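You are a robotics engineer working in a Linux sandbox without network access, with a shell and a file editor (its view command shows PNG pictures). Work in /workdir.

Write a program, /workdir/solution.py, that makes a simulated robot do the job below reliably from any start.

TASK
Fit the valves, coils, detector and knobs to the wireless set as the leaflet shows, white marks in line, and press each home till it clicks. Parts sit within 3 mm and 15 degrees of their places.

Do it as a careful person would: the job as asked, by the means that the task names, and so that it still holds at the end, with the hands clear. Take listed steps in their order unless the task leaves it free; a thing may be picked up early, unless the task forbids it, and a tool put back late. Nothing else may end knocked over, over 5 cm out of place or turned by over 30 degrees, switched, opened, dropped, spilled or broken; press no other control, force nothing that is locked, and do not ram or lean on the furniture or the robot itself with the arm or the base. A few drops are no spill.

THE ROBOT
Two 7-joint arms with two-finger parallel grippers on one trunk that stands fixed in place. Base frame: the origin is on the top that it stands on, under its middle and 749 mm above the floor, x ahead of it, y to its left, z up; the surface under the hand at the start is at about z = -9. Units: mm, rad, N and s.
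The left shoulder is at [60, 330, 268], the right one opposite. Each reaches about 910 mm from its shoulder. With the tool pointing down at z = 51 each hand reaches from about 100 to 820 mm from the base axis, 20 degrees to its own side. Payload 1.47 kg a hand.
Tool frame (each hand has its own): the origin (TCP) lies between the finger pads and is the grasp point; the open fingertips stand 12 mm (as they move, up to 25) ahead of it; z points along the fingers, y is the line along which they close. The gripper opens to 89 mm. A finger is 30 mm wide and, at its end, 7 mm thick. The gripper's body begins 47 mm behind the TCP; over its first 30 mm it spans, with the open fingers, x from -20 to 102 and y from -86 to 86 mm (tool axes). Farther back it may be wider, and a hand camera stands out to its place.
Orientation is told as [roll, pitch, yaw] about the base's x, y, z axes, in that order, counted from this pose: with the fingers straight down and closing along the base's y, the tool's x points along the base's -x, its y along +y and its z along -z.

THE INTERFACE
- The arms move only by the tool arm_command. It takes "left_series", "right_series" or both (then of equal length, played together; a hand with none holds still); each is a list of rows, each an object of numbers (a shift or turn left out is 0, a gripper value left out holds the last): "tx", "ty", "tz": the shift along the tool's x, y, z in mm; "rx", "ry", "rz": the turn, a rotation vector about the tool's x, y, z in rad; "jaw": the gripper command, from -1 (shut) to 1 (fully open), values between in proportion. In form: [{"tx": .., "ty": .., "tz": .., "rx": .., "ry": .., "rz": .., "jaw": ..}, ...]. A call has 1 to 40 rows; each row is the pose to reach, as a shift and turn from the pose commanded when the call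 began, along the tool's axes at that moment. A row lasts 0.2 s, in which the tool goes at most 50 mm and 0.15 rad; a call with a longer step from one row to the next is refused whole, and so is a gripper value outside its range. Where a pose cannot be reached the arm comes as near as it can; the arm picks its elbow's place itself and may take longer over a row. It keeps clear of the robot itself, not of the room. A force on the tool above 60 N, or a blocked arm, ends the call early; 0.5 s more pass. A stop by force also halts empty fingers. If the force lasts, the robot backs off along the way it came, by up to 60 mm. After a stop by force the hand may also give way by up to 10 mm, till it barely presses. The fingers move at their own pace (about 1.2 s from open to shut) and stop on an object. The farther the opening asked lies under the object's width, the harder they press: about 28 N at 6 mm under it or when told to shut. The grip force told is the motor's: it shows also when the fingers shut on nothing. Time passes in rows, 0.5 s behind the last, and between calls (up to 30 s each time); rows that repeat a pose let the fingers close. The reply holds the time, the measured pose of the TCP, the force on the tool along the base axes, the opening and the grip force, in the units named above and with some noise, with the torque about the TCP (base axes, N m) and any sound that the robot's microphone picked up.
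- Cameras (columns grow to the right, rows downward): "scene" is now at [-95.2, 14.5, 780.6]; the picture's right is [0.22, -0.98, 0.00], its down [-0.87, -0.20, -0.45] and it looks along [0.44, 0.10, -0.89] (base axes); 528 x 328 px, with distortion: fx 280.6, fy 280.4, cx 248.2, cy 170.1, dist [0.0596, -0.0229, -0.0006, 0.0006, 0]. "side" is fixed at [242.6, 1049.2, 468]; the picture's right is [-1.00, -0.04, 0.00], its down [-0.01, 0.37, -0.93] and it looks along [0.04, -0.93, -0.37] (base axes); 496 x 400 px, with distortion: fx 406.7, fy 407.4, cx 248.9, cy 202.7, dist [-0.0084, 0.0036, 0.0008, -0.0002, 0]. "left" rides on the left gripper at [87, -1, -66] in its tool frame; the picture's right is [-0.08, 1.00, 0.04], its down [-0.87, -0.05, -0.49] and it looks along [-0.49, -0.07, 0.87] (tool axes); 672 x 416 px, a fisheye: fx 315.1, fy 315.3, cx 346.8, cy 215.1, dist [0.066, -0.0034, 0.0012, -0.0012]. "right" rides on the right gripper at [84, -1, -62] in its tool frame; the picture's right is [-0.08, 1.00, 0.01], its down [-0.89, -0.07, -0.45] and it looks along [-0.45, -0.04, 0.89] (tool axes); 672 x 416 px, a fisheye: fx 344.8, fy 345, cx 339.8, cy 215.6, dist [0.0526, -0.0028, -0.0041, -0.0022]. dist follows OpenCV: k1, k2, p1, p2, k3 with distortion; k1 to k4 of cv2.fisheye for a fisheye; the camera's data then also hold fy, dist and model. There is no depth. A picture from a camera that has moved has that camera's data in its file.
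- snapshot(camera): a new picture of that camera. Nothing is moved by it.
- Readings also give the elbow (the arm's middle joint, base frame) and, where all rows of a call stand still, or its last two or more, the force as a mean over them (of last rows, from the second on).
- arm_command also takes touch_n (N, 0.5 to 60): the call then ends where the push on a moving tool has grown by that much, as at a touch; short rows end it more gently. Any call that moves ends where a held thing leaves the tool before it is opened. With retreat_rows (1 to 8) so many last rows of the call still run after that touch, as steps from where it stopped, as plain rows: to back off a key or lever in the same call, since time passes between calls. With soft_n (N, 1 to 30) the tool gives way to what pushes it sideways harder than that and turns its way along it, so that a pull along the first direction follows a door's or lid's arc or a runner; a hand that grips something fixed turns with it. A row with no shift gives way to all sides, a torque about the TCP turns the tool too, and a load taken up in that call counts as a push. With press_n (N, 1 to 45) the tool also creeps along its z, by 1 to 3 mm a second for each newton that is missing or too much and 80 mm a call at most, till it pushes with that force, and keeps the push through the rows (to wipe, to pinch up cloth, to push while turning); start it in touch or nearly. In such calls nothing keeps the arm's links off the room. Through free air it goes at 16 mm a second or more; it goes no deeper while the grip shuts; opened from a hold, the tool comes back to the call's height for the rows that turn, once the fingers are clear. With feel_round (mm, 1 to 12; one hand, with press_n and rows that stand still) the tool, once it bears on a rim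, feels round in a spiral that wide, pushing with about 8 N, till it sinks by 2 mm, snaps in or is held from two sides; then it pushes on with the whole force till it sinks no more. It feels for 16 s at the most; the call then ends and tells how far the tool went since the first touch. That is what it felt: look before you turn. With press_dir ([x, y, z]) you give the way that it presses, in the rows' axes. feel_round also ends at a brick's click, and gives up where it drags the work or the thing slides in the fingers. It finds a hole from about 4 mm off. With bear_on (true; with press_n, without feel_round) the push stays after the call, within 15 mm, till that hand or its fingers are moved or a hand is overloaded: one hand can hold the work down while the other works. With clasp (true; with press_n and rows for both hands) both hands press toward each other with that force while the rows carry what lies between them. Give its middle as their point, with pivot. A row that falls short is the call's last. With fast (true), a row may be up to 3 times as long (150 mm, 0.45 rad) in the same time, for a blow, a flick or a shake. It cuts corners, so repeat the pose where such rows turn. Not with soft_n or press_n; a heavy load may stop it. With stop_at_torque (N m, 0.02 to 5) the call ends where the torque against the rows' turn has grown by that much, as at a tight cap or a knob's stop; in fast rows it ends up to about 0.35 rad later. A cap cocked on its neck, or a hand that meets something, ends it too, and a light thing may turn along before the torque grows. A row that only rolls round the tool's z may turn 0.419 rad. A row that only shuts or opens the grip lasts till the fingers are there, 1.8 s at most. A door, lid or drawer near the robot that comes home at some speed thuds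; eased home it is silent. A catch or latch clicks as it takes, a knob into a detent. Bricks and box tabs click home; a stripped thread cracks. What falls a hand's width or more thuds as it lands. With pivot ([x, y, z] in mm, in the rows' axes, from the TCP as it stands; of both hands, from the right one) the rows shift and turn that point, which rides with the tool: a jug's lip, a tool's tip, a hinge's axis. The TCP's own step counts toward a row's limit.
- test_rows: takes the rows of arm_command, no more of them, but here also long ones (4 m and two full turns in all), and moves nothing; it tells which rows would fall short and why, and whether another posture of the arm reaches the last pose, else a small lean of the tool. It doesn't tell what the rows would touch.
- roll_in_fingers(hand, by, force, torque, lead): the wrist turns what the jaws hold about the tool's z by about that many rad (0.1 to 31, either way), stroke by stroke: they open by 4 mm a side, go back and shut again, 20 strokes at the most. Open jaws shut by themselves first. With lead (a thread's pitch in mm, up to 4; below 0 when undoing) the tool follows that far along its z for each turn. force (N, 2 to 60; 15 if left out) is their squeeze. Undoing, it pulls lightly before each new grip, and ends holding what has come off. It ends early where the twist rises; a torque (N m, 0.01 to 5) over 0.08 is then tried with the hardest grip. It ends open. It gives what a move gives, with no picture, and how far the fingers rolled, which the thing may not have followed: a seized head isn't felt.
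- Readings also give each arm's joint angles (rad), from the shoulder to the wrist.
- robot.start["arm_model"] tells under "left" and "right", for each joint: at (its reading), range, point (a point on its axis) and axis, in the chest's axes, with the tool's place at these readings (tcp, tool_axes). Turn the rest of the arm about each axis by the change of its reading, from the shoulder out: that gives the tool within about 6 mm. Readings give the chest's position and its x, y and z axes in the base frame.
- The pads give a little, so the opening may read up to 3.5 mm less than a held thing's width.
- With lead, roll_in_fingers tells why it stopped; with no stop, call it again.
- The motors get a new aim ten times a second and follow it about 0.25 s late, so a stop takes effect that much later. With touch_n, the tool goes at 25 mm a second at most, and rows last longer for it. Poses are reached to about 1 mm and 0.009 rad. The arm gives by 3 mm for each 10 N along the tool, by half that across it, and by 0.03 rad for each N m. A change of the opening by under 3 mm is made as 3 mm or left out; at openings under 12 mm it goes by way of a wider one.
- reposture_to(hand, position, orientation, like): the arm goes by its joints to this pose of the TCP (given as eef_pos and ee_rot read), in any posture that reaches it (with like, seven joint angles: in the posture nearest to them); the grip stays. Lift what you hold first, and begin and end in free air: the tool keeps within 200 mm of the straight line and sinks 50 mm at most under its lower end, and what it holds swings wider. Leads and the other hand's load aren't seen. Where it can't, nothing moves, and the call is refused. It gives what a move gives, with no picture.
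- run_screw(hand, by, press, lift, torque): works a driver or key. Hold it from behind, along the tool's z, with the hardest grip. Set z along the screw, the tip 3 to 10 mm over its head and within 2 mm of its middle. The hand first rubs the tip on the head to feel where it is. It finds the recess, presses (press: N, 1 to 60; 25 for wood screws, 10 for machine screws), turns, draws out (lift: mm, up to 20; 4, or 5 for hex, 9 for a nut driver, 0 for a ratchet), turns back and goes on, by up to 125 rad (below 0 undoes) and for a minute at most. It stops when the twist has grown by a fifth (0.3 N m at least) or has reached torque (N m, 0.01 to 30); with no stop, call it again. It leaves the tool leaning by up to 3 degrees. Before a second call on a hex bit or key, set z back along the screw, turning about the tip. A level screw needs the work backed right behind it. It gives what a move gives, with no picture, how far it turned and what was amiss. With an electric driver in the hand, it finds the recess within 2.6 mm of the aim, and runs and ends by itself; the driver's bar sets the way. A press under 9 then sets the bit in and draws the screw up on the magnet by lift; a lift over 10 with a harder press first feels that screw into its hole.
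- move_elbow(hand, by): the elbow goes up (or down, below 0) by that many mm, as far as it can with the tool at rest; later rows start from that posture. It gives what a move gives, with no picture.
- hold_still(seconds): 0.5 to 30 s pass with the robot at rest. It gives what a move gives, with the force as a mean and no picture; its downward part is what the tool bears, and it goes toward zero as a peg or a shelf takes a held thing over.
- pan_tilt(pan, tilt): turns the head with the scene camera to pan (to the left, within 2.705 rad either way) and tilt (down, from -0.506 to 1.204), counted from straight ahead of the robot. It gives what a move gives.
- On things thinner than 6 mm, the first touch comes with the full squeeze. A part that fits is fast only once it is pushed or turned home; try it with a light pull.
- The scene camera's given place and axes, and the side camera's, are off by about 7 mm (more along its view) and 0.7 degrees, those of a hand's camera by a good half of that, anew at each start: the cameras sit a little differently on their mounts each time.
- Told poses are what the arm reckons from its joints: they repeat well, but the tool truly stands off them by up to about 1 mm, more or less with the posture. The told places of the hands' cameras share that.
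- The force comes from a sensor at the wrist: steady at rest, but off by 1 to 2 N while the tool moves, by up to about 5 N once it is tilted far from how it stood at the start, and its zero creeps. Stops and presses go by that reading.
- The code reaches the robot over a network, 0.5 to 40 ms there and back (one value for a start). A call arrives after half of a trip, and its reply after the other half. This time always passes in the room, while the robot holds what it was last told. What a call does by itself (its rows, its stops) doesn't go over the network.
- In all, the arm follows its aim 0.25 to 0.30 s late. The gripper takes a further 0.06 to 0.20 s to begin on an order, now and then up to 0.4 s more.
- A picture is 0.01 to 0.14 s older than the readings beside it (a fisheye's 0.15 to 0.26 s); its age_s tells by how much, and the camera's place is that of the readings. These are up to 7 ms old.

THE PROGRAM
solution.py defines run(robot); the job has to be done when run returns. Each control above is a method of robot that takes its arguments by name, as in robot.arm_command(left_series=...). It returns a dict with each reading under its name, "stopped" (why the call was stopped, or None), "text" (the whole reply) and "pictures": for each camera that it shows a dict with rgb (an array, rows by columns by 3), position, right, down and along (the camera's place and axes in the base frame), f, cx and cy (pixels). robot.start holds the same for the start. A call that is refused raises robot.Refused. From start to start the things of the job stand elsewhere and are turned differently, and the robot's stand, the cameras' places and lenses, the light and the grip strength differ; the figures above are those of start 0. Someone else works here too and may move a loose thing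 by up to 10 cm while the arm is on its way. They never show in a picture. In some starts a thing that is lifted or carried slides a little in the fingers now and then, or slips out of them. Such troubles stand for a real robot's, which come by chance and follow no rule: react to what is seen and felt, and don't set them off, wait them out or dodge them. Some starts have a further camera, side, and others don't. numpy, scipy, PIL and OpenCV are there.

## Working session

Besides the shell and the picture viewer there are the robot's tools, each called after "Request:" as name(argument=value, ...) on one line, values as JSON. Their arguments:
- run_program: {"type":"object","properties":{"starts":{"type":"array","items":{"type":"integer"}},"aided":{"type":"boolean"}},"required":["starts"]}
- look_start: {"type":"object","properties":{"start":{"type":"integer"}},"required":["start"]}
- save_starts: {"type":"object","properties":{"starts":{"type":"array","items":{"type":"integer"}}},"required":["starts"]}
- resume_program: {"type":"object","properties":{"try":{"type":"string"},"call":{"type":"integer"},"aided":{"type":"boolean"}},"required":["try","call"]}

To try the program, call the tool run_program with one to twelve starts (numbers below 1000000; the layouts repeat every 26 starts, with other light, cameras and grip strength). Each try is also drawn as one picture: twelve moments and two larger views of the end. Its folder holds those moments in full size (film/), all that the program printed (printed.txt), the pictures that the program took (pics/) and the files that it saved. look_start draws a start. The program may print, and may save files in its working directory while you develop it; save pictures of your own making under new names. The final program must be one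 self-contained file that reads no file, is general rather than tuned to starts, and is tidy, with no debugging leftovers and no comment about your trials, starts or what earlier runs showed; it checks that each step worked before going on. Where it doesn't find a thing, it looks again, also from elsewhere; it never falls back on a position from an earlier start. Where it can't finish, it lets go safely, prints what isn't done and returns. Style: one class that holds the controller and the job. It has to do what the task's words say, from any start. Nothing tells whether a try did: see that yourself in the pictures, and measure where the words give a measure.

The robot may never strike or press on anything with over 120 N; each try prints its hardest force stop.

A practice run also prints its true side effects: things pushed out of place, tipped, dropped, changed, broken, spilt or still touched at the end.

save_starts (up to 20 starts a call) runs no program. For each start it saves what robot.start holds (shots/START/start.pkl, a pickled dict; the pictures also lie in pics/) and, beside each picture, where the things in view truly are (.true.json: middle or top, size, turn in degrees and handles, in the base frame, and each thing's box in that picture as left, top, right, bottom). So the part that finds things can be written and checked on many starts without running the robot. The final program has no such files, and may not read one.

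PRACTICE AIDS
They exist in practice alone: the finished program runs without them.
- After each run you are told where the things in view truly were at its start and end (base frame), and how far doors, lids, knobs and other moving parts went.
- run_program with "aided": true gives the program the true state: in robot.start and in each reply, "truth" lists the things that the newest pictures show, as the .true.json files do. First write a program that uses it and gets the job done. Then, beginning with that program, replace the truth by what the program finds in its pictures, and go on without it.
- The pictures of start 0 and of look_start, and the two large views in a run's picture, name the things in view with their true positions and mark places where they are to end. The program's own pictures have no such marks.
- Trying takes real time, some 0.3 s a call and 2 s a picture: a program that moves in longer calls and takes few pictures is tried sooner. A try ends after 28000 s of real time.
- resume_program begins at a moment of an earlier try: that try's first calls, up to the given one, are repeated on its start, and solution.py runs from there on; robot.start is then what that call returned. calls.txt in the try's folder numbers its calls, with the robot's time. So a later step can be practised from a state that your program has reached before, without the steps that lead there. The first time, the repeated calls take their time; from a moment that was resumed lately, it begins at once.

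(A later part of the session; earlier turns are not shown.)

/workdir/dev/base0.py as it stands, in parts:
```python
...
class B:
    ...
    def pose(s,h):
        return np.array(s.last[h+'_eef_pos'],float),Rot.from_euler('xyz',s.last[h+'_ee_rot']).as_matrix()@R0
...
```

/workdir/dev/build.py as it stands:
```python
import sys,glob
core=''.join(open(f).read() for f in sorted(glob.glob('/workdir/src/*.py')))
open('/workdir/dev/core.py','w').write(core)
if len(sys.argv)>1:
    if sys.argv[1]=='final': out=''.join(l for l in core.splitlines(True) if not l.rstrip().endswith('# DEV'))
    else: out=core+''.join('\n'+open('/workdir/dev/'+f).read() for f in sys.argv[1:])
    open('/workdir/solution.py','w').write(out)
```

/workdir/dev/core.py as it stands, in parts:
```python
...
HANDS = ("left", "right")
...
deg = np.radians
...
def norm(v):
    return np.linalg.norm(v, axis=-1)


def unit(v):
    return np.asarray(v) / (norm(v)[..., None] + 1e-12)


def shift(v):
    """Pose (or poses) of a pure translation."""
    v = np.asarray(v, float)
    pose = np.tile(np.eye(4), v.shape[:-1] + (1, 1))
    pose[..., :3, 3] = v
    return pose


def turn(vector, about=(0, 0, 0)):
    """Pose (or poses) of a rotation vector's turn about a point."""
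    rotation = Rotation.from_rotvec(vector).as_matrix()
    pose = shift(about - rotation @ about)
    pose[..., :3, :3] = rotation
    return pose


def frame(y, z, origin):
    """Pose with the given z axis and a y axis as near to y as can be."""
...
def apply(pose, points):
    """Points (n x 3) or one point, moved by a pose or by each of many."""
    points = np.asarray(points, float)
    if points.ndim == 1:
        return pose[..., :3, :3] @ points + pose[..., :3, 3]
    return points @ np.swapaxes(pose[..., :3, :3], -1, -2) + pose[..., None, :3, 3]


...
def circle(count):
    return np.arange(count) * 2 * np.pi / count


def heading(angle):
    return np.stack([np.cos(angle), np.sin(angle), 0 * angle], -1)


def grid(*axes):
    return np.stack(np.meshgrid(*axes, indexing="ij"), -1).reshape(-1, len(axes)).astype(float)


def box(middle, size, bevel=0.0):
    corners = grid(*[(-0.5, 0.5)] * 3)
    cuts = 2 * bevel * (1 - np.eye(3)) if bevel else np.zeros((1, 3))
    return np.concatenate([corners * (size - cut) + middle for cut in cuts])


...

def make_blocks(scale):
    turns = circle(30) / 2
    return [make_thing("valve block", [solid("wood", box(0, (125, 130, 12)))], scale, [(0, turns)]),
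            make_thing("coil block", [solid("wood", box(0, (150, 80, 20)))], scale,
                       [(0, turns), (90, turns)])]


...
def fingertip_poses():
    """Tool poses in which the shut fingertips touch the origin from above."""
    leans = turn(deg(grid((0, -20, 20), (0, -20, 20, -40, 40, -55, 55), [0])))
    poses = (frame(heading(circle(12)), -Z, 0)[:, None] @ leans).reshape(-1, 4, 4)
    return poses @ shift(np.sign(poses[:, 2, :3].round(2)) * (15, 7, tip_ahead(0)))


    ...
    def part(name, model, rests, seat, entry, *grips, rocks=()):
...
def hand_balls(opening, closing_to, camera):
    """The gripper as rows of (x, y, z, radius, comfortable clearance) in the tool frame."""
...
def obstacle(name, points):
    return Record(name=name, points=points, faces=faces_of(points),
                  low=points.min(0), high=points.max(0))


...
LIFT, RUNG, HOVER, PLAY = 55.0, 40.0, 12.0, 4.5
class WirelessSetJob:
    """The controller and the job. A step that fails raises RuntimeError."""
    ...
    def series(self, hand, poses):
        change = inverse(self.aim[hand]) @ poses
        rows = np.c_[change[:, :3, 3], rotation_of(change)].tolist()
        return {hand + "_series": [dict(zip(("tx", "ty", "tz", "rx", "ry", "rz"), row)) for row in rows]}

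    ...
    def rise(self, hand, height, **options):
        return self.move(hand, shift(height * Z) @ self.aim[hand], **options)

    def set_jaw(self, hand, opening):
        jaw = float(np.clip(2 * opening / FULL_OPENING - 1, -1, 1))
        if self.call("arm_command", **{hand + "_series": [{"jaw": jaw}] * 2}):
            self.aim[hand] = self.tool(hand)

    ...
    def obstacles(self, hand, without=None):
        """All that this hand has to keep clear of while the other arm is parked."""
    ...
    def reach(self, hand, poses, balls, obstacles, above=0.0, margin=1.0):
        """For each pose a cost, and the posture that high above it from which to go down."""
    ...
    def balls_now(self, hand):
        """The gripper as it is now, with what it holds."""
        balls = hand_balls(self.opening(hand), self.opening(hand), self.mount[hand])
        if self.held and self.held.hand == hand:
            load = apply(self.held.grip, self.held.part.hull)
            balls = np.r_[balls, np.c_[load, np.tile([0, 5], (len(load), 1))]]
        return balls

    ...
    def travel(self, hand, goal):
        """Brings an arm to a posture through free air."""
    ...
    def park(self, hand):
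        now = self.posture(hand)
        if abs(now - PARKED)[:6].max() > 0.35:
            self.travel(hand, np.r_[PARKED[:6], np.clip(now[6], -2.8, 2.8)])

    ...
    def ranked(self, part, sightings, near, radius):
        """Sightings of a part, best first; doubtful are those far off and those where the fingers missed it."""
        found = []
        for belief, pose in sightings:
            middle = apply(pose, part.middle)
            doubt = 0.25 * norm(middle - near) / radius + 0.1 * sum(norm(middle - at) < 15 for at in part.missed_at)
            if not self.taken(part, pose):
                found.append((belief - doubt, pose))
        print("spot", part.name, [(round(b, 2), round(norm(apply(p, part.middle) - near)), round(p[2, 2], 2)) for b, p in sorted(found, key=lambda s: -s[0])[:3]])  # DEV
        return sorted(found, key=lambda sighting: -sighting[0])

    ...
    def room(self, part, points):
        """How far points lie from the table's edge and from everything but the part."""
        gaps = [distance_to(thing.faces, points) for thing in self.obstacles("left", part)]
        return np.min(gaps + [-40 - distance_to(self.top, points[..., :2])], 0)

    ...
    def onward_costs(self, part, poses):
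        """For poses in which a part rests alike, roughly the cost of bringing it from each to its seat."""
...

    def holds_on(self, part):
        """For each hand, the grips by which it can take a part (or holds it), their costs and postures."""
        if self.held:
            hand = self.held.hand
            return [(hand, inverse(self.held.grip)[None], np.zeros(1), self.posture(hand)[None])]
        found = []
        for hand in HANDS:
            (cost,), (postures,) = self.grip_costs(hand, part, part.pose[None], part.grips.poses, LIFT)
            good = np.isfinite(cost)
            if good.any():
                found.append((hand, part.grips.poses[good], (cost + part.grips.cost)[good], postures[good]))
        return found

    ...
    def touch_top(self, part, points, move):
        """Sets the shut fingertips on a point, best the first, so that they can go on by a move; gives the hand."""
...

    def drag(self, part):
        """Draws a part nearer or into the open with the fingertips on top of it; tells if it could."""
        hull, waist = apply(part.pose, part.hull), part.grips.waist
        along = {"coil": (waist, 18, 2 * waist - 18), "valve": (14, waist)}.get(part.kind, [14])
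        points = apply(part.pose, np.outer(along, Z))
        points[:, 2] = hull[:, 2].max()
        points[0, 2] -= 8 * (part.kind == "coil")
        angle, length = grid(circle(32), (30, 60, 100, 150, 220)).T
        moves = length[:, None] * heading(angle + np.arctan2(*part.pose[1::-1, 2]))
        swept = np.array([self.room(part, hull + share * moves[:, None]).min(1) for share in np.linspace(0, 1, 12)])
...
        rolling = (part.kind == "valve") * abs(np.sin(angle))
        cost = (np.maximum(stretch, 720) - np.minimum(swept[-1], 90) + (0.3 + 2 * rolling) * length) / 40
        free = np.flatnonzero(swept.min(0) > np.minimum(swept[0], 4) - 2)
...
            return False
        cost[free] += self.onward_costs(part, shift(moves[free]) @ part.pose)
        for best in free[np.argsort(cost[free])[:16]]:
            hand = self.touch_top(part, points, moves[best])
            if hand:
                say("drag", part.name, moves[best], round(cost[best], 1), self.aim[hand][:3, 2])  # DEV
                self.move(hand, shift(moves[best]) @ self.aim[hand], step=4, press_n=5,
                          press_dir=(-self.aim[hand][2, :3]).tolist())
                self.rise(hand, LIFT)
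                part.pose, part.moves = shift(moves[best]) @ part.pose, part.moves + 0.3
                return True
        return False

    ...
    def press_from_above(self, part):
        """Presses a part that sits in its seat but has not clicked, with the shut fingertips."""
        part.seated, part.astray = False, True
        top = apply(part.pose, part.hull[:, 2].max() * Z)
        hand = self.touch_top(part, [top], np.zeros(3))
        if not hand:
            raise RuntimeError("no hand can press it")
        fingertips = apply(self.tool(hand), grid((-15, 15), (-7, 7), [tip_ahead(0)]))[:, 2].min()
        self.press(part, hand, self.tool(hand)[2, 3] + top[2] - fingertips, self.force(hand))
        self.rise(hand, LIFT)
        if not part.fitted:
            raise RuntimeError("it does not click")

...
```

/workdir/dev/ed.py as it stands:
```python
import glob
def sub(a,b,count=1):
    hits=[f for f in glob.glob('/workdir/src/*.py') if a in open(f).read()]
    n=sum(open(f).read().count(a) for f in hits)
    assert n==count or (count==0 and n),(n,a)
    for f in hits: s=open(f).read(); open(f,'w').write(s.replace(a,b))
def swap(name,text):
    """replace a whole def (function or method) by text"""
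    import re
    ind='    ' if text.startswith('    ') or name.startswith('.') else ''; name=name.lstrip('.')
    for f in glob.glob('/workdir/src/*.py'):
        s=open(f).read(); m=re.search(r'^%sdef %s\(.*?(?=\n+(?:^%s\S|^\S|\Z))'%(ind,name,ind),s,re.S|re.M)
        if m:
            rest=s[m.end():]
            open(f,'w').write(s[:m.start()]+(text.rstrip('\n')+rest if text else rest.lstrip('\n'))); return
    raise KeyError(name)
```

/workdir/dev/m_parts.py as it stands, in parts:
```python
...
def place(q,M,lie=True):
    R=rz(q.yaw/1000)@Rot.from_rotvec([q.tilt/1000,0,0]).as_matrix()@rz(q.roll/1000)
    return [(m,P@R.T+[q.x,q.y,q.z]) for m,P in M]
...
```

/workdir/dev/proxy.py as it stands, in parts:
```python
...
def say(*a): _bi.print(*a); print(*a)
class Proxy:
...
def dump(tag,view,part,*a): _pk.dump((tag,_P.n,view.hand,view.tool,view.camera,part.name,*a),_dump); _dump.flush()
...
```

View /workdir/v/a.png

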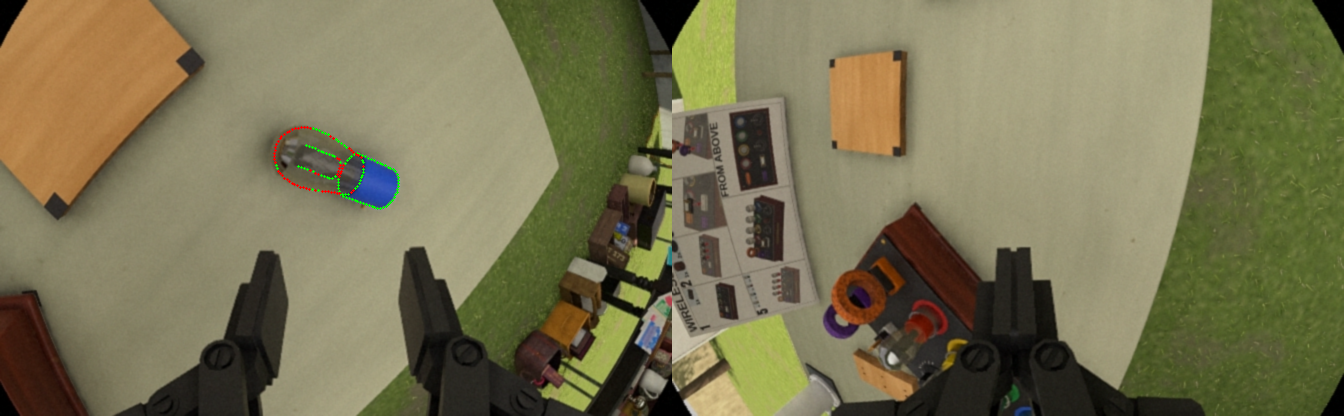

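```bash
cd /workdir/dev; cat > tmp.py <<'E'
from ed import *
swap('.touch_top','''    def touch(self, part, points, move):
        """Sets the shut fingertips on a point, best the first, so that they can go on by a move; gives the hand."""
        options = []
        for hand, (index, point) in itertools.product(HANDS, enumerate(points)):
            tools, fall = shift(point) @ fingertip_poses(), (point[2] - self.table - 5) * move.any()
            balls, others = hand_balls(0, 0, self.mount[hand]), self.obstacles(hand, part)
            beside = point[2] < self.table + 6
            cost, postures = self.reach(hand, tools, balls, self.obstacles(hand) if beside else others, LIFT)
            for share in 0.5, 1:
                good = np.isfinite(cost)
                later = self.reach(hand, shift(share * (move - fall * Z)) @ tools[good], balls, others)[0]
                cost[good] = np.maximum(cost[good], later)
            cost += 15 * (1 + tools[:, 2, 2]) + 1.5 * index
            options.append((cost.min(), hand, postures[cost.argmin()], tools[cost.argmin()]))
        cost, hand, posture, tool = min(options, key=lambda option: option[0])
        if np.isinf(cost):
            return None
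        self.set_jaw(hand, 0)
        self.travel(hand, posture)
        self.mishaps.append((hand, posture))
        self.move(hand, shift(15 * Z) @ tool, step=8, touch_n=4)
        self.move(hand, shift(-8 * Z) @ tool, step=1.5, touch_n=3)
        return hand
''')
sub("self.touch_top(part, [top]","self.touch(part, [top]")
swap('.drag','''    def drag(self, part):
        """Draws a part nearer or into the open with the shut fingertips; tells if it could.

        They bear on top of it, or rake it from behind if it would roll or has not followed them before.
        """
        hull, middle, waist = apply(part.pose, part.hull), apply(part.pose, part.middle), part.grips.waist
        along = {"coil": (waist, 18, 2 * waist - 18), "valve": (14, waist)}.get(part.kind, [14])
        on_top = apply(part.pose, np.outer(along, Z))
        on_top[:, 2] = hull[:, 2].max()
        on_top[0, 2] -= 8 * (part.kind == "coil")
        rolls = part.kind in ("knob", "valve") and abs(part.pose[2, 2]) < 0.7
        for move in self.drags(part, rolls):
            points, way = on_top, unit(move)
            if rolls and abs(way @ part.pose[:3, 2]) < 0.97 or times_missed(part, middle) % 2 == 0:
                points = middle - np.outer(((middle - hull) @ way).max() + np.array([9, 20, 33]), way)
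                points[:, 2], move = self.table + 5, min(norm(move) + 10, 70) * way
            hand = self.touch(part, points, move)
            if hand:
                say("drag" if points is on_top else "rake", part.name, move.round(), self.aim[hand][:3, 2])  # DEV
                self.move(hand, shift(move) @ self.aim[hand], step=4, press_n=5 if points is on_top else 3,
                          press_dir=(-self.aim[hand][2, :3]).tolist())
                self.rise(hand, LIFT)
                part.pose, part.moves = shift(move) @ part.pose, part.moves + 0.3
                return True
        return False
''')
sub('''    def holds_on(self, part):''','''    def drags(self, part, rolls):
        """The best moves along the table that bring a part nearer or into the open."""
        hull = apply(part.pose, part.hull)
        angle, length = grid(circle(32), (30, 60, 100, 150, 220)).T
        moves = length[:, None] * heading(angle + np.arctan2(*part.pose[1::-1, 2]))
        swept = np.array([self.room(part, hull + share * moves[:, None]).min(1) for share in np.linspace(0, 1, 12)])
        stretch = np.min([norm(hull.mean(0) + moves - arm.points[0]) for arm in self.arms.values()], 0)
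        cost = (np.maximum(stretch, 720) - np.minimum(swept[-1], 90) + (0.3 + rolls * abs(np.sin(angle))) * length) / 40
        free = np.flatnonzero(swept.min(0) > np.minimum(swept[0], 4) - 2)
        if not len(free) or hull[:, 2].max() > self.table + 55:
            return []
        cost = cost[free] + self.onward_costs(part, shift(moves[free]) @ part.pose)
        return moves[free[np.argsort(cost)[:16]]]

    def holds_on(self, part):''')
sub('''def make_blocks(scale):''','''def times_missed(part, place):
    """How often the fingers have failed to take a part at a place."""
    return sum(norm(place - at) < 15 for at in part.missed_at)


def make_blocks(scale):''')
sub("0.1 * sum(norm(middle - at) < 15 for at in part.missed_at)","(0.1 if part.astray else 0.01) * times_missed(part, middle)")
E
python3 tmp.py; cat > x_exp.py <<'E'
import re
def run(robot):
    global _P
    _P=Proxy(robot); j=WirelessSetJob(_P); h='left'; arm=j.arms[h]; c=arm.points[0]*(1,1,0); R=[]
    j.furniture=[obstacle("unknown", box(900 * X, (1300, 2400, 300)))]; j.park('right')
    for az in 0,-50,-90:
        out=heading(deg(az)); t=frame(np.cross(out,Z),-Z-0.6*out,c+190*out+200*Z)
        for flip in 0,1:
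            cost,q=j.reach(h,(t@turn(flip*np.pi*Z))[None],j.balls_now(h),[])
            try: j.travel(h,q[0])
            except Exception as e: say(az,flip,cost,e); continue
            for w in 0,33,60:
                j.set_jaw(h,w)
                for tilt,roll,z in itertools.product((30,55),(0,80),(10,40,80,130)):
                    P=frame(np.cross(out,Z),-Z-np.tan(deg(tilt))*out,c+z*Z)@turn((flip*np.pi+deg(roll))*Z); d=np.linspace(190,73,40); P=shift(np.outer(d,out))@P
                    x=_P.test_rows(**j.series(h,P))['text']; m=re.search(r'\(row (\d+): ([a-z\' ]+); short by ([\d.]+)',x)
                    R.append((az,flip,w,tilt,roll,z,m and m[2],shift(float(m[3])*out)@P[int(m[1])-1] if m else P[-1],j.mount[h]))
    _pk.dump(R,open('R.pk','wb'))
E
python3 build.py proxy.py x_exp.py
```

```text
(no output)
```

Request:
run_program(starts=[236], aided=true)

```text
start 236: the program ran to its end; ended at 72 s after 325 calls; force stops 0; side effects: none; picture: runs/022_start236/film.png
truly, at the start (base frame, mm): wireless set middle [296.0, 174.0, 37.0], turned -80.0 degrees; green valve middle [459.0, 137.0, 14.0], turned -74.0 degrees; red valve middle [111.0, -66.0, 14.0], turned 164.0 degrees; blue valve middle [183.0, -196.0, 14.0], turned 159.0 degrees; yellow valve middle [510.0, -145.0, 14.0], turned 19.0 degrees; orange coil middle [400.0, 385.0, 6.0], turned -158.0 degrees; purple coil middle [435.0, 560.0, 6.0], turned 111.0 degrees; crystal detector middle [207.0, 601.0, 6.0], turned -169.0 degrees; tuning knob middle [94.0, 494.0, 9.0], turned -108.0 degrees; small knob middle [151.0, 194.0, 9.0], turned -4.0 degrees; tuning knob middle [281.0, 514.0, 9.0], turned 51.0 degrees; leaflet middle [581.0, 243.0, 137.0],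 turned -78.0 degrees; valve block middle [358.0, -139.0, 3.0], turned -65.0 degrees
truly, at the end (base frame, mm): wireless set middle [296.0, 174.0, 37.0], turned -80.0 degrees; green valve middle [459.0, 137.0, 14.0], turned -74.0 degrees; red valve middle [111.0, -66.0, 14.0], turned 164.0 degrees; blue valve middle [183.0, -196.0, 14.0], turned 159.0 degrees; yellow valve middle [510.0, -145.0, 14.0], turned 19.0 degrees; orange coil middle [400.0, 385.0, 6.0], turned -158.0 degrees; purple coil middle [435.0, 560.0, 6.0], turned 111.0 degrees; crystal detector middle [207.0, 601.0, 6.0], turned -169.0 degrees; tuning knob middle [94.0, 494.0, 9.0], turned -108.0 degrees; small knob middle [151.0, 194.0, 9.0], turned -4.0 degrees; tuning knob middle [281.0, 514.0, 9.0], turned 51.0 degrees; coil block middle [278.0, 413.0, 7.0], turned -83.0 degrees
```

```bash
cd /workdir; ls; wc -l src/*; ls runs | tail -20
```

```text
dev
pics
runs
shots
solution.py
src
start0
v
  130 src/a_geometry.py
  203 src/b1_things.py
  409 src/b2_vision.py
  154 src/c_arm.py
    9 src/d_const.py
  276 src/e_motion.py
  300 src/f_look.py
  141 src/g_plan.py
  295 src/h_job.py
 1917 total
017_start200
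017_start201
020_start208
020_start209
020_start210
020_start213
020_start220
021_start232
021_start233
021_start235
021_start236
021_start237
021_start240
021_start242
021_start244
021_start247
021_start253
021_start255
021_start257
022_start236
```

```bash
cd /workdir; cat src/a_geometry.py src/b1_things.py
```

```text
"""Fits the knobs, the detector, the coils and the valves to the wireless set.

The hand cameras survey the table and are calibrated on the set's deck. Each part is
found by fitting its outline, taken with a grip from which it can be turned upright,
measured again in the fingers above its socket, and pressed home till it clicks.
Lengths are in mm, angles in rad; a pose is a 4 x 4 matrix.
"""
import itertools
from types import SimpleNamespace as Record

import cv2
import numpy as np
from scipy.spatial import ConvexHull, cKDTree
from scipy.spatial.transform import Rotation

HANDS = ("left", "right")
SIDE = {"left": 1, "right": -1}
OTHER = {"left": "right", "right": "left"}
X, Y, Z = np.eye(3)
FINGERS_DOWN = np.diag([-1.0, 1.0, -1.0, 1.0])
FULL_OPENING = 88.8
deg = np.radians


# ---------------------------------------------------------------- geometry

def norm(v):
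    return np.linalg.norm(v, axis=-1)


def unit(v):
    return np.asarray(v) / (norm(v)[..., None] + 1e-12)


def shift(v):
    """Pose (or poses) of a pure translation."""
    v = np.asarray(v, float)
    pose = np.tile(np.eye(4), v.shape[:-1] + (1, 1))
    pose[..., :3, 3] = v
    return pose


def turn(vector, about=(0, 0, 0)):
    """Pose (or poses) of a rotation vector's turn about a point."""
    rotation = Rotation.from_rotvec(vector).as_matrix()
    pose = shift(about - rotation @ about)
    pose[..., :3, :3] = rotation
    return pose


def frame(y, z, origin):
    """Pose with the given z axis and a y axis as near to y as can be."""
    z = unit(z)
    x = unit(np.cross(y, z))
    pose = shift(np.broadcast_to(origin, x.shape))
    pose[..., :3, :3] = np.stack(np.broadcast_arrays(x, np.cross(z, x), z), -1)
    return pose


def inverse(pose):
    return np.linalg.inv(pose)


def apply(pose, points):
    """Points (n x 3) or one point, moved by a pose or by each of many."""
    points = np.asarray(points, float)
    if points.ndim == 1:
        return pose[..., :3, :3] @ points + pose[..., :3, 3]
    return points @ np.swapaxes(pose[..., :3, :3], -1, -2) + pose[..., None, :3, 3]


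def rotation_of(pose):
    return Rotation.from_matrix(pose[..., :3, :3]).as_rotvec()


def apart(a, b, at=(0, 0, 0)):
    """Distance (of the point at) and angle between two poses."""
    return norm(apply(a, at) - apply(b, at)), norm(rotation_of(inverse(a) @ b))


def circle(count):
    return np.arange(count) * 2 * np.pi / count


def heading(angle):
    return np.stack([np.cos(angle), np.sin(angle), 0 * angle], -1)


def grid(*axes):
    return np.stack(np.meshgrid(*axes, indexing="ij"), -1).reshape(-1, len(axes)).astype(float)


def box(middle, size, bevel=0.0):
    corners = grid(*[(-0.5, 0.5)] * 3)
    cuts = 2 * bevel * (1 - np.eye(3)) if bevel else np.zeros((1, 3))
    return np.concatenate([corners * (size - cut) + middle for cut in cuts])


def lathe(profile, at=(0, 0, 0), axis=2, sides=32):
    """Corners of a body of revolution with a profile of (radius, height) pairs."""
    rings = [heading(circle(sides)) * radius + Z * height for radius, height in profile]
    return np.roll(np.concatenate(rings), axis - 2, axis=1) + at


def faces_of(points):
    """Outward planes (normal, offset) of the convex body round some points."""
    return np.unique(ConvexHull(points).equations.round(4), axis=0)


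def roll_pitch_yaw(pose):
    yaw = np.arctan2(pose[1, 0], pose[0, 0])
    rest = turn(-yaw * Z) @ pose
    return np.r_[np.arctan2(-rest[1, 2], rest[1, 1]), np.arctan2(-rest[2, 0], rest[0, 0]), yaw]


def distance_to(faces, points):
    """Distance of points from a convex body: never too large, negative inside."""
    return (points @ faces[:, :-1].T + faces[:, -1]).max(-1)


def hidden_by(faces, eye, points):
    """Which points a convex body hides from the eye."""
    rays = points - eye
    slope = rays @ faces[:, :3].T
    cross = -(faces[:, :3] @ eye + faces[:, 3]) / np.where(abs(slope) < 1e-9, 1e-9, slope)
    enter = np.where(slope < -1e-9, cross, 0).max(1)
    leave = np.where(slope < -1e-9, np.inf, cross).min(1)
    return (enter < leave) & (enter < 1 - 0.4 / norm(rays))


# ---------------------------------------------------------------- the things, at nominal size

# Lightness, red over green and yellow over blue, as logarithms against the table top.
TONE_AXES = np.float32([[0.3, 0.3, 0.3], [0.9, -0.9, 0], [0.5, 0.5, -1]])
TONES = {"white": (0.4, 0, -0.1), "black": (-0.82, 0, -0.1), "deck": (-0.55, 0, -0.12),
         "red": (-0.5, 0.85, 0.4), "yellow": (-0.25, 0.1, 1.15), "green": (-0.5, -0.7, -0.05),
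         "blue": (-0.38, -0.35, -0.92), "orange": (-0.35, 0.45, 0.62), "purple": (-0.5, 0.24, -0.55),
         "brown": (-0.52, 0.27, 0.24), "wood": (-0.07, 0.15, 0.3), "brass": (-0.25, 0.15, 0.55),
         "glass": (-0.18, 0, 0), "mirror": (-0.3, 0, -0.05), "metal": (-0.35, -0.02, -0.1),
         "tube": (-0.08, 0, -0.1), "hole": (-0.7, 0, 0)}
VALVE_SOCKETS = {"red": (-56, 44, 0), "yellow": (6, 44, 0), "green": (68, 44, 0), "blue": (130, 44, 0)}
PLUG_SOCKETS = {"white": (-56, -36, 12.7), "purple": (-125, -36, 12.7), "orange": (-125, 44, 12.7)}
DIALS = (14, -38, 0), (130, -38, 0)
SMALL_SHAFT = (72, -38, 0)
COIL_RADII = {"purple": 23, "orange": 29}
DECK_HEIGHT = 66.8


def solid(material, points, edged=True, hides=True):
    """A convex piece of a thing: edged if its outline shows, hides if it covers what is behind."""
    return Record(material=material, points=points, edged=edged,
                  faces=faces_of(points) if hides else None)


def mark(material, points):
    return solid(material, points, hides=False)


def scaled(model, scale):
    return [solid(piece.material, piece.points * scale, piece.edged, piece.faces is not None)
            for piece in model]


def set_model():
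    """The set, from the middle of its deck, with y towards the row of valves."""
    model = [solid("deck", box((0, 0, -0.3), (336, 166, 0.2)), edged=False, hides=False)]
    for colour, at in VALVE_SOCKETS.items():
        model += [mark(colour, lathe([(24.5, 0.2)], at)),
                  solid("black", lathe([(18, 0), (18, 16.2)], at, sides=16), edged=False),
                  mark("white", lathe([(18.5, 16.7)], at)), mark("black", lathe([(15.4, 16.8)], at)),
                  mark("white", box(at - 23.2 * Y + 0.4 * Z, (2.6, 13.9, 0)))]
    for colour, at in PLUG_SOCKETS.items():
        pin = 16 if colour == "white" else 9
        model.append(solid(colour, box(at - 6.35 * Z, (2 * pin + 22, 22, 12.7), 0.5)))
        model += [mark("black", lathe([(2.25, 0.05)], at + x * X, sides=12)) for x in (-pin, pin)]
    for at in DIALS:
        model.append(mark("white", np.array([(0, 23.45, 0), (-4.3, 32.2, 0), (4.3, 32.2, 0)]) + at))
        model += [mark("white", apply(turn(deg(angle) * Z), box(26 * Y, (1.2, 4.3, 0))) + at)
                  for angle in range(-120, 121, 15) if angle]
    return model


def pins(half_span):
    return [solid("brass", lathe([(2, 0), (2, -10), (1.2, -12)], x * X, sides=12))
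            for x in (-half_span, half_span)]


def tuning_knob_model():
    return [solid("black", lathe([(22, 0), (22, 3), (20.5, 4.6), (14, 5.7)])),
            solid("black", lathe([(13.6, 5.5), (13.6, 23), (12.8, 24)])),
            mark("white", box((0, 6, 24.2), (2.6, 9.5, 0))),
            mark("white", box((0, 18.2, 5.6), (2.6, 8.1, 0)))]


def small_knob_model():
    return [solid("brown", lathe([(12, 0), (12, 21.4), (8, 23.4)]))]


def detector_model():
    posts = [solid("brass", box((x, 0, 23.5), (5, 16, 19), 0.8)) for x in (-17.5, 17.5)]
    tube = solid("tube", lathe([(7, -15), (7, 15)], 24 * Z, axis=0, sides=12), edged=False)
    return [solid("black", box(7 * Z, (50, 18, 14), 0.8)), tube] + posts + pins(16)


def coil_model(colour, radius):
    middle, half = (radius + 12) * Z, 6 + radius / 15
    ring = [(radius - 0.6, -half), (radius, 1 - half), (radius, half - 1), (radius - 0.6, half)]
    holes = [mark("hole", lathe([(radius - 12, 1.01 * y)], middle, axis=1)) for y in (-half, half)]
    return [solid(colour, lathe(ring, middle, axis=1)),
            solid("black", box(7 * Z, (34, 18, 14), 0.8))] + holes + pins(9)


def valve_model(colour):
    bulb = [(13.3, 30), (17.5, 54), (18, 60), (17.8, 66), (15.6, 73), (13, 77), (8, 81), (2, 83)]
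    return [solid(colour, lathe([(13.3, 0), (14.8, 1.5), (14.8, 30)])),
            solid("mirror", lathe(bulb[4:], sides=24), edged=False),
            solid("metal", lathe([(6.8, 43), (6.8, 69)], sides=12)),
            mark("glass", lathe(bulb, sides=24))]


def resting(hull, tilt, turns, height=0.0):
    """Poses in which a thing rests at a height, so tilted, with its middle over the origin."""
    tipped = turn(deg(tilt) * X)
    points = apply(tipped, hull)
    foot = np.r_[(points.min(0) + points.max(0))[:2] / 2, points[:, 2].min() - height]
    return turn(np.outer(turns, Z)) @ shift(-foot) @ tipped


def make_thing(name, model, scale, rests, **more):
    model = scaled(model, scale)
    points = np.concatenate([piece.points for piece in model])
    outward = unit(grid(*[(-1, -0.4, 0, 0.4, 1)] * 3))
    hull = points[np.unique((points @ outward.T).argmax(0))]
    return Record(name=name, model=model, hull=hull, middle=(hull.min(0) + hull.max(0)) / 2,
                  rests=[resting(hull, *rest) for rest in rests], pose=None, **more)


def stands(thing):
    return thing.pose[2, 2] > 0.9


def times_missed(part, place):
    """How often the fingers have failed to take a part at a place."""
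    return sum(norm(place - at) < 15 for at in part.missed_at)


def make_blocks(scale):
    turns = circle(30) / 2
    return [make_thing("valve block", [solid("wood", box(0, (125, 130, 12)))], scale, [(0, turns)]),
            make_thing("coil block", [solid("wood", box(0, (150, 80, 20)))], scale,
                       [(0, turns), (90, turns)])]


def grips_for(model, width, waist, sides, leans, bites, twists=(0,)):
    """Tool poses in a part's frame that grip its waist, and a cost for how poor a grip each is."""
    lean, twist, bite, slide = grid(deg(leans), deg(twists), bites, (-10, -5, 0, 5, 10)).T[..., None]
    tip = tip_ahead(width)
    poses = (shift(waist * Z) @ turn(twist * Y) @ turn(lean * X) @ frame(X, -Z, 0)
             @ shift(slide * X + (bite - tip) * Z))
    pads = grid(np.linspace(-15, 15, 7), (-width / 2 - 2, width / 2 + 2), tip - np.arange(0, 30, 5))
    palm = grid((-18, 0, 18), (-20, 0, 20), [-45])
    points = apply(poses, np.r_[pads, palm])
    bodies = [faces_of(piece.points) for piece in model if np.ptp(piece.points, axis=0).min() > 0]
    free = np.all([distance_to(faces, points).min(1) > 1.5 for faces in bodies], 0)
    cost = 0.004 * slide ** 2 + 0.03 * (max(bites) - bite) ** 2 + abs(twist)
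    poses = turn(np.outer(circle(sides), Z))[:, None] @ poses[free]
    return Record(width=width, waist=waist, poses=poses.reshape(-1, 4, 4), cost=np.tile(cost[free, 0], sides))


def squaring(grips):
    """For each grip the turn about the part's axis that brings it to the upper side of the lying part."""
    closing = grips[:, :3, 1] * np.where(grips[:, 2:3, 0] > 0, -1, 1)
    return turn(np.outer(-np.arctan2(closing[:, 1], closing[:, 0]), Z))


def fingertip_poses():
    """Tool poses in which the shut fingertips touch the origin from above."""
    leans = turn(deg(grid((0, -20, 20), (0, -20, 20, -40, 40, -55, 55), [0])))
    poses = (frame(heading(circle(12)), -Z, 0)[:, None] @ leans).reshape(-1, 4, 4)
    return poses @ shift(np.sign(poses[:, 2, :3].round(2)) * (15, 7, tip_ahead(0)))


def probes():
    """Spots round the aim at which to feel for a seat: across and along the line in which the fingers close."""
    spots = grid(range(-4, 5), range(-2, 3)) @ [[1.7, 0], [0.85, 1.5]]
    return spots[np.argsort(norm(spots * (1, 1.6)), kind="stable")[:21]]


def varied(grips, cost, count=10):
    """Indices of the cheapest grips, no two of them turned alike."""
    order = np.argsort(cost)[:np.isfinite(cost).sum()]
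    first = np.unique((20 * grips[order, :3, :3]).round().astype(int), axis=0, return_index=True)[1]
    return order[np.sort(first)[:count]]


def make_parts(scale):
    """The parts in the leaflet's order, each with its seat on the deck and how deep it enters.

    rests are the ways in which a part can lie, and rocks tells from what tilt it settles into
    some of them. A knob has a second kind of grip, for when it lies upside down.
    """
    def part(name, model, rests, seat, entry, *grips, rocks=()):
        kind = name.split()[1]
        thing = make_thing(name, model, scale, rests, kind=kind, seat=shift(scale * np.array(seat)),
                           entry=scale * entry, marked=kind == "valve" or name == "tuning knob",
                           fitted=False, seated=False, astray=False, moves=0, misses=0, missed_at=[],
                           rocks=rocks, trouble="it came loose or was not reached")
        thing.grip_kinds = [grips_for(thing.model, scale * width, scale * waist, *ways)
                            for width, waist, *ways in grips]
        thing.grips = thing.grip_kinds[0]
        return thing

    def either_way(*angles):
        return np.unique(np.outer((-1, 1), angles))

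    upright, upside_down, in_block = (0, [0]), (180, [0]), (0, circle(12) / 2, 8 * scale)
    from_top = 12, either_way(0, 15, 30, 45, 55, 70, 90), (-1, 1, 3, 5, 7)
    from_foot = 12, either_way(125, 135, 145, 155, 179), (-1, 1, 3, 5, 7)
    plug_ways = 2, (-120, -90, -70, -55, -45, -35, -25, 0, 25, 55, 70, 90, 120), (4, 7, 10)
    valve_ways = 24, (-115, -90, -70, -55, -40, -25, 0, 25, 45, 70, 90, 115), (3, 7, 11)
    parts = [part("tuning knob", tuning_knob_model(), [(0, circle(18)), (110, circle(18)), upside_down],
                  at + Z, 13.3, (27, 16, *from_top), (44, 1.5, *from_foot), rocks=[45]) for at in DIALS]
    parts += [part("small knob", small_knob_model(), [upright, (90, circle(6) / 2)],
                   SMALL_SHAFT + Z, 13.3, (24, 14, *from_top), (24, 9, *from_foot), rocks=[25, 110]),
              part("crystal detector", detector_model(), [(90, circle(24)), in_block],
                   PLUG_SOCKETS["white"], 12, (40, 26, *plug_ways))]
    parts += [part(colour + " coil", coil_model(colour, radius), [(91.2, circle(24)), in_block],
                   PLUG_SOCKETS[colour], 12, (2 * radius, radius + 12, *plug_ways, either_way(0, 25, 50)))
              for colour, radius in COIL_RADII.items()]
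    return parts + [part(colour + " valve", valve_model(colour), [(87, circle(24)), upright], at, 16.7,
                         (36, 61, *valve_ways)) for colour, at in VALVE_SOCKETS.items()]
```

```bash
cd /workdir; cat src/c_arm.py src/d_const.py
```

```text
# ---------------------------------------------------------------- the arms

def make_arm(start, hand):
    """An arm's joints, and a stock of natural postures from which to solve for a pose."""
    model, chest = start["arm_model"][hand], np.array(start["chest position"])
    axes = unit(model["axis"])
    tool = np.array(model["tool_axes"])
    arm = Record(at=np.array(model["at"]), limits=np.array(model["range"]).T, axes=axes,
                 spin=np.array([np.cross(np.eye(3), axis) for axis in axes]),
                 points=np.array(model["point"] + [model["tcp"]]) + chest,
                 tool=frame(tool[1], tool[2], 0)[:3, :3])
    stock = np.random.default_rng(0).uniform([-2.8, -1.0, -1.1, 0.4, -2.6, -1.5, 0],
                                             [2.8, 1.5, 1.1, 3.1, 2.6, 2.9, 0], (40000, 7))
    pose = forward(arm, stock)[0]
    useful = (pose[:, 2, 2] < 0.3) & (pose[:, 2, 3] > -60) & (pose[:, 2, 3] < 550)
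    arm.stock, arm.index = stock[useful], cKDTree(posture_key(pose[useful]))
    return arm


def posture_key(poses):
    return np.c_[apply(poses, -240 * Z), 200 * poses[:, :3, 2]]


def forward(arm, postures):
    """Tool poses, joint places and joint axes for an array of postures."""
    angles = (postures - arm.at)[..., None, None]
    rotation = np.tile(np.eye(3), (len(postures), 1, 1))
    places, axes = [np.tile(arm.points[0], (len(postures), 1))], []
    for j, spin in enumerate(arm.spin):
        axes.append(rotation @ arm.axes[j])
        rotation = rotation @ (np.eye(3) + np.sin(angles[:, j]) * spin
                               + (1 - np.cos(angles[:, j])) * (spin @ spin))
        places.append(places[-1] + rotation @ (arm.points[j + 1] - arm.points[j]))
    pose = shift(places.pop())
    pose[:, :3, :3] = rotation @ arm.tool
    return pose, np.stack(places, 1), np.stack(axes, 1)


def solve_arm(arm, poses, seeds, steps=8, relax=0):
    """Postures near the seeds that reach the poses, and which of them do.

    Over the first relax steps the spare joint eases towards an upright elbow and away
    from the joints' ends.
    """
    postures = np.array(seeds, float)
    low, high = arm.limits + [[0.03], [-0.03]]
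    for step in range(steps + 1):
        tool, places, axes = forward(arm, postures)
        error = np.c_[(poses - tool)[:, :3, 3] / 300, rotation_of(poses @ inverse(tool))]
        if step == steps:
            return postures, norm(error) < 0.003
        error *= np.minimum(1, 0.5 / (norm(error) + 1e-9))[:, None]
        columns = np.concatenate([np.cross(axes, tool[:, None, :3, 3] - places) / 300, axes], 2)
        jacobian = columns.transpose(0, 2, 1)
        ease = np.zeros_like(postures)
        if step < relax:
            ease = 0.7 * (np.clip(postures, low + 0.3, high - 0.3) - postures)
            ease -= postures * [0, 0, 0.25, 0, 0.05, 0, 0]
        rest = error[..., None] - jacobian @ ease[..., None]
        change = columns @ np.linalg.solve(jacobian @ columns + 1e-3 * np.eye(6), rest)
        postures = np.clip(postures + ease + change[..., 0], low, high)


def stock_seeds(arm, poses, count):
    """For each pose so many stock postures near it, the last joint rolled to suit."""
    seeds = arm.stock[arm.index.query(posture_key(poses), count)[1].ravel()]
    tool, _, axes = forward(arm, seeds)
    have, want = tool[:, :3, 0], np.repeat(poses[:, :3, 0], count, 0)
    seeds[:, 6] = np.arctan2((np.cross(have, want) * axes[:, 6]).sum(1), (have * want).sum(1))
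    return seeds


def tip_ahead(opening):
    """How far the fingertips stand ahead of the TCP: the fingers swing on 55 mm links."""
    return np.sqrt(55.0 ** 2 - (opening / 2 - 9.0) ** 2) - 30.0


def hand_balls(opening, closing_to, camera):
    """The gripper as rows of (x, y, z, radius, comfortable clearance) in the tool frame."""
    half, tip, knuckle = opening / 2, tip_ahead(closing_to), tip_ahead(opening)
    balls = []
    for side in (-1, 1):
        for x in (-15, -5, 5, 15):
            balls += [(x, side * y, z, 0, 5) for y, z in (
                (closing_to / 2 + 2, tip), (half, tip), (half + 7.5, knuckle),
                (half + 8.5, knuckle - 12), (half + 11, knuckle - 25), (half + 14, knuckle - 36))]
        for x in (-8, 8):
            balls += [(x, side * (half + 12), knuckle - 46, 10, 6),
                      (x, side * (half + 28), knuckle - 61, 14, 8),
                      (x, side * (half / 2 + 40), -72, 16, 8)]
        balls += [(0, side * 28, -69, 23, 10), (0, side * 26, -95, 33, 10), (0, side * 15, -125, 41, 12),
                  (-56, side * 15, -88, 6, 8), (-56, side * 15, -119, 6, 8)]
    balls += [(0, 0, -69, 23, 10), (-42, 0, -104, 20, 8), (0, 0, -165, 45, 15), (0, 0, -210, 47, 20),
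              (0, 0, -250, 50, 25)]
    housing = apply(camera, -10 * Z)
    balls += [(*housing, 24, 10), (*(housing + [35, 0, -140]) / 2, 16, 10)]
    return np.array(balls, float)


def link_balls(places, axes):
    """Middles, radii and comfortable clearances of balls that cover wrist, forearm and elbow."""
    shoulder, elbow, wrist = places[:, 1], places[:, 3], places[:, 5]
    back = axes[:, 4] * np.sign(((elbow - wrist) * axes[:, 4]).sum(1))[:, None]
    middles = [wrist + 32 * axes[:, 5], wrist - 32 * axes[:, 5], wrist + 70 * back,
               wrist + 140 * back, wrist + 210 * back, (wrist + 250 * back + elbow) / 2,
               elbow, (shoulder + elbow) / 2]
    return np.stack(middles, 1), np.array([50, 50, 68, 56, 56, 75, 85, 80.0]), np.full(8, 30.0)


def obstacle(name, points):
    return Record(name=name, points=points, faces=faces_of(points),
                  low=points.min(0), high=points.max(0))


def capsule(a, b, radius):
    ball = lathe(radius * heading(deg(np.arange(-75, 76, 30)))[:, :2], sides=12)
    return np.r_[ball + a, ball + b]


def trunk_obstacles(arms, pan, berth=0):
    """The post that carries the head and the columns under the shoulders, widened by a berth."""
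    post = [lathe([(58, -12), (58, 50)], sides=12), lathe([(38 + berth, 50), (38 + berth, 100)], sides=12),
            box((15, 0, 112), (130, 46, 34)), capsule((-10, 0, 140), (-140, 0, 780), 34 + berth)]
    found = [obstacle("post", apply(turn(pan * Z), points)) for points in post]
    for hand, arm in arms.items():
        shoulder = arm.points[0]
        foot = shoulder * [1, 1, 0]
        found += [obstacle(hand, points) for points in (
            lathe([(65, -12), (65, 14)], foot, sides=12), capsule(foot + 40 * Z, shoulder, 56 + berth),
            capsule(shoulder, shoulder, 65 + berth))]
    return found


def slimmed(balls, poses, obstacles):
    """The balls, made a little smaller where they would touch an obstacle in one of the poses."""
    room = np.min([distance_to(thing.faces, apply(poses, balls[:, :3])) for thing in obstacles], (0, 1))
    return np.c_[balls[:, :3], np.clip(room - 2, balls[:, 3] - 12, balls[:, 3]), balls[:, 4]]


def crowding(middles, radii, comfort, obstacles, margin):
    """A cost for how near each row of balls comes to the obstacles; infinite within margin."""
    slack = np.full(middles.shape[:2], np.inf)
    reach = (radii + comfort + np.max(margin))[:, None]
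    low, high = middles - reach, middles + reach
    row_low, row_high = low.min(1), high.max(1)
    for thing in obstacles:
        rows = np.flatnonzero(((row_low < thing.high) & (row_high > thing.low)).all(1))
        row, ball = np.nonzero(((low[rows] < thing.high) & (high[rows] > thing.low)).all(2))
        near = rows[row], ball
        slack[near] = np.minimum(slack[near], distance_to(thing.faces, middles[near]) - radii[ball])
    cost = (np.clip(1 - slack / comfort, 0, 1) ** 2).max(1)
    return np.where(slack.min(1) < margin, np.inf, 4 * cost)


# ---------------------------------------------------------------- the job

PARKED = np.array([-1.45, -0.25, 0.0, 1.8, 0.0, 1.6, 0.0])
# What the left camera looks at in a survey (x, y, the picture's turn); the right one mirrors it.
SURVEY = [(150, 540, 270), (480, 520, 270), (760, 330, 180), (720, 0, 180), (450, 200, 180),
          (380, -40, 90), (250, 230, 90), (110, 90, 180)]
LIFT, RUNG, HOVER, PLAY = 55.0, 40.0, 12.0, 4.5
```

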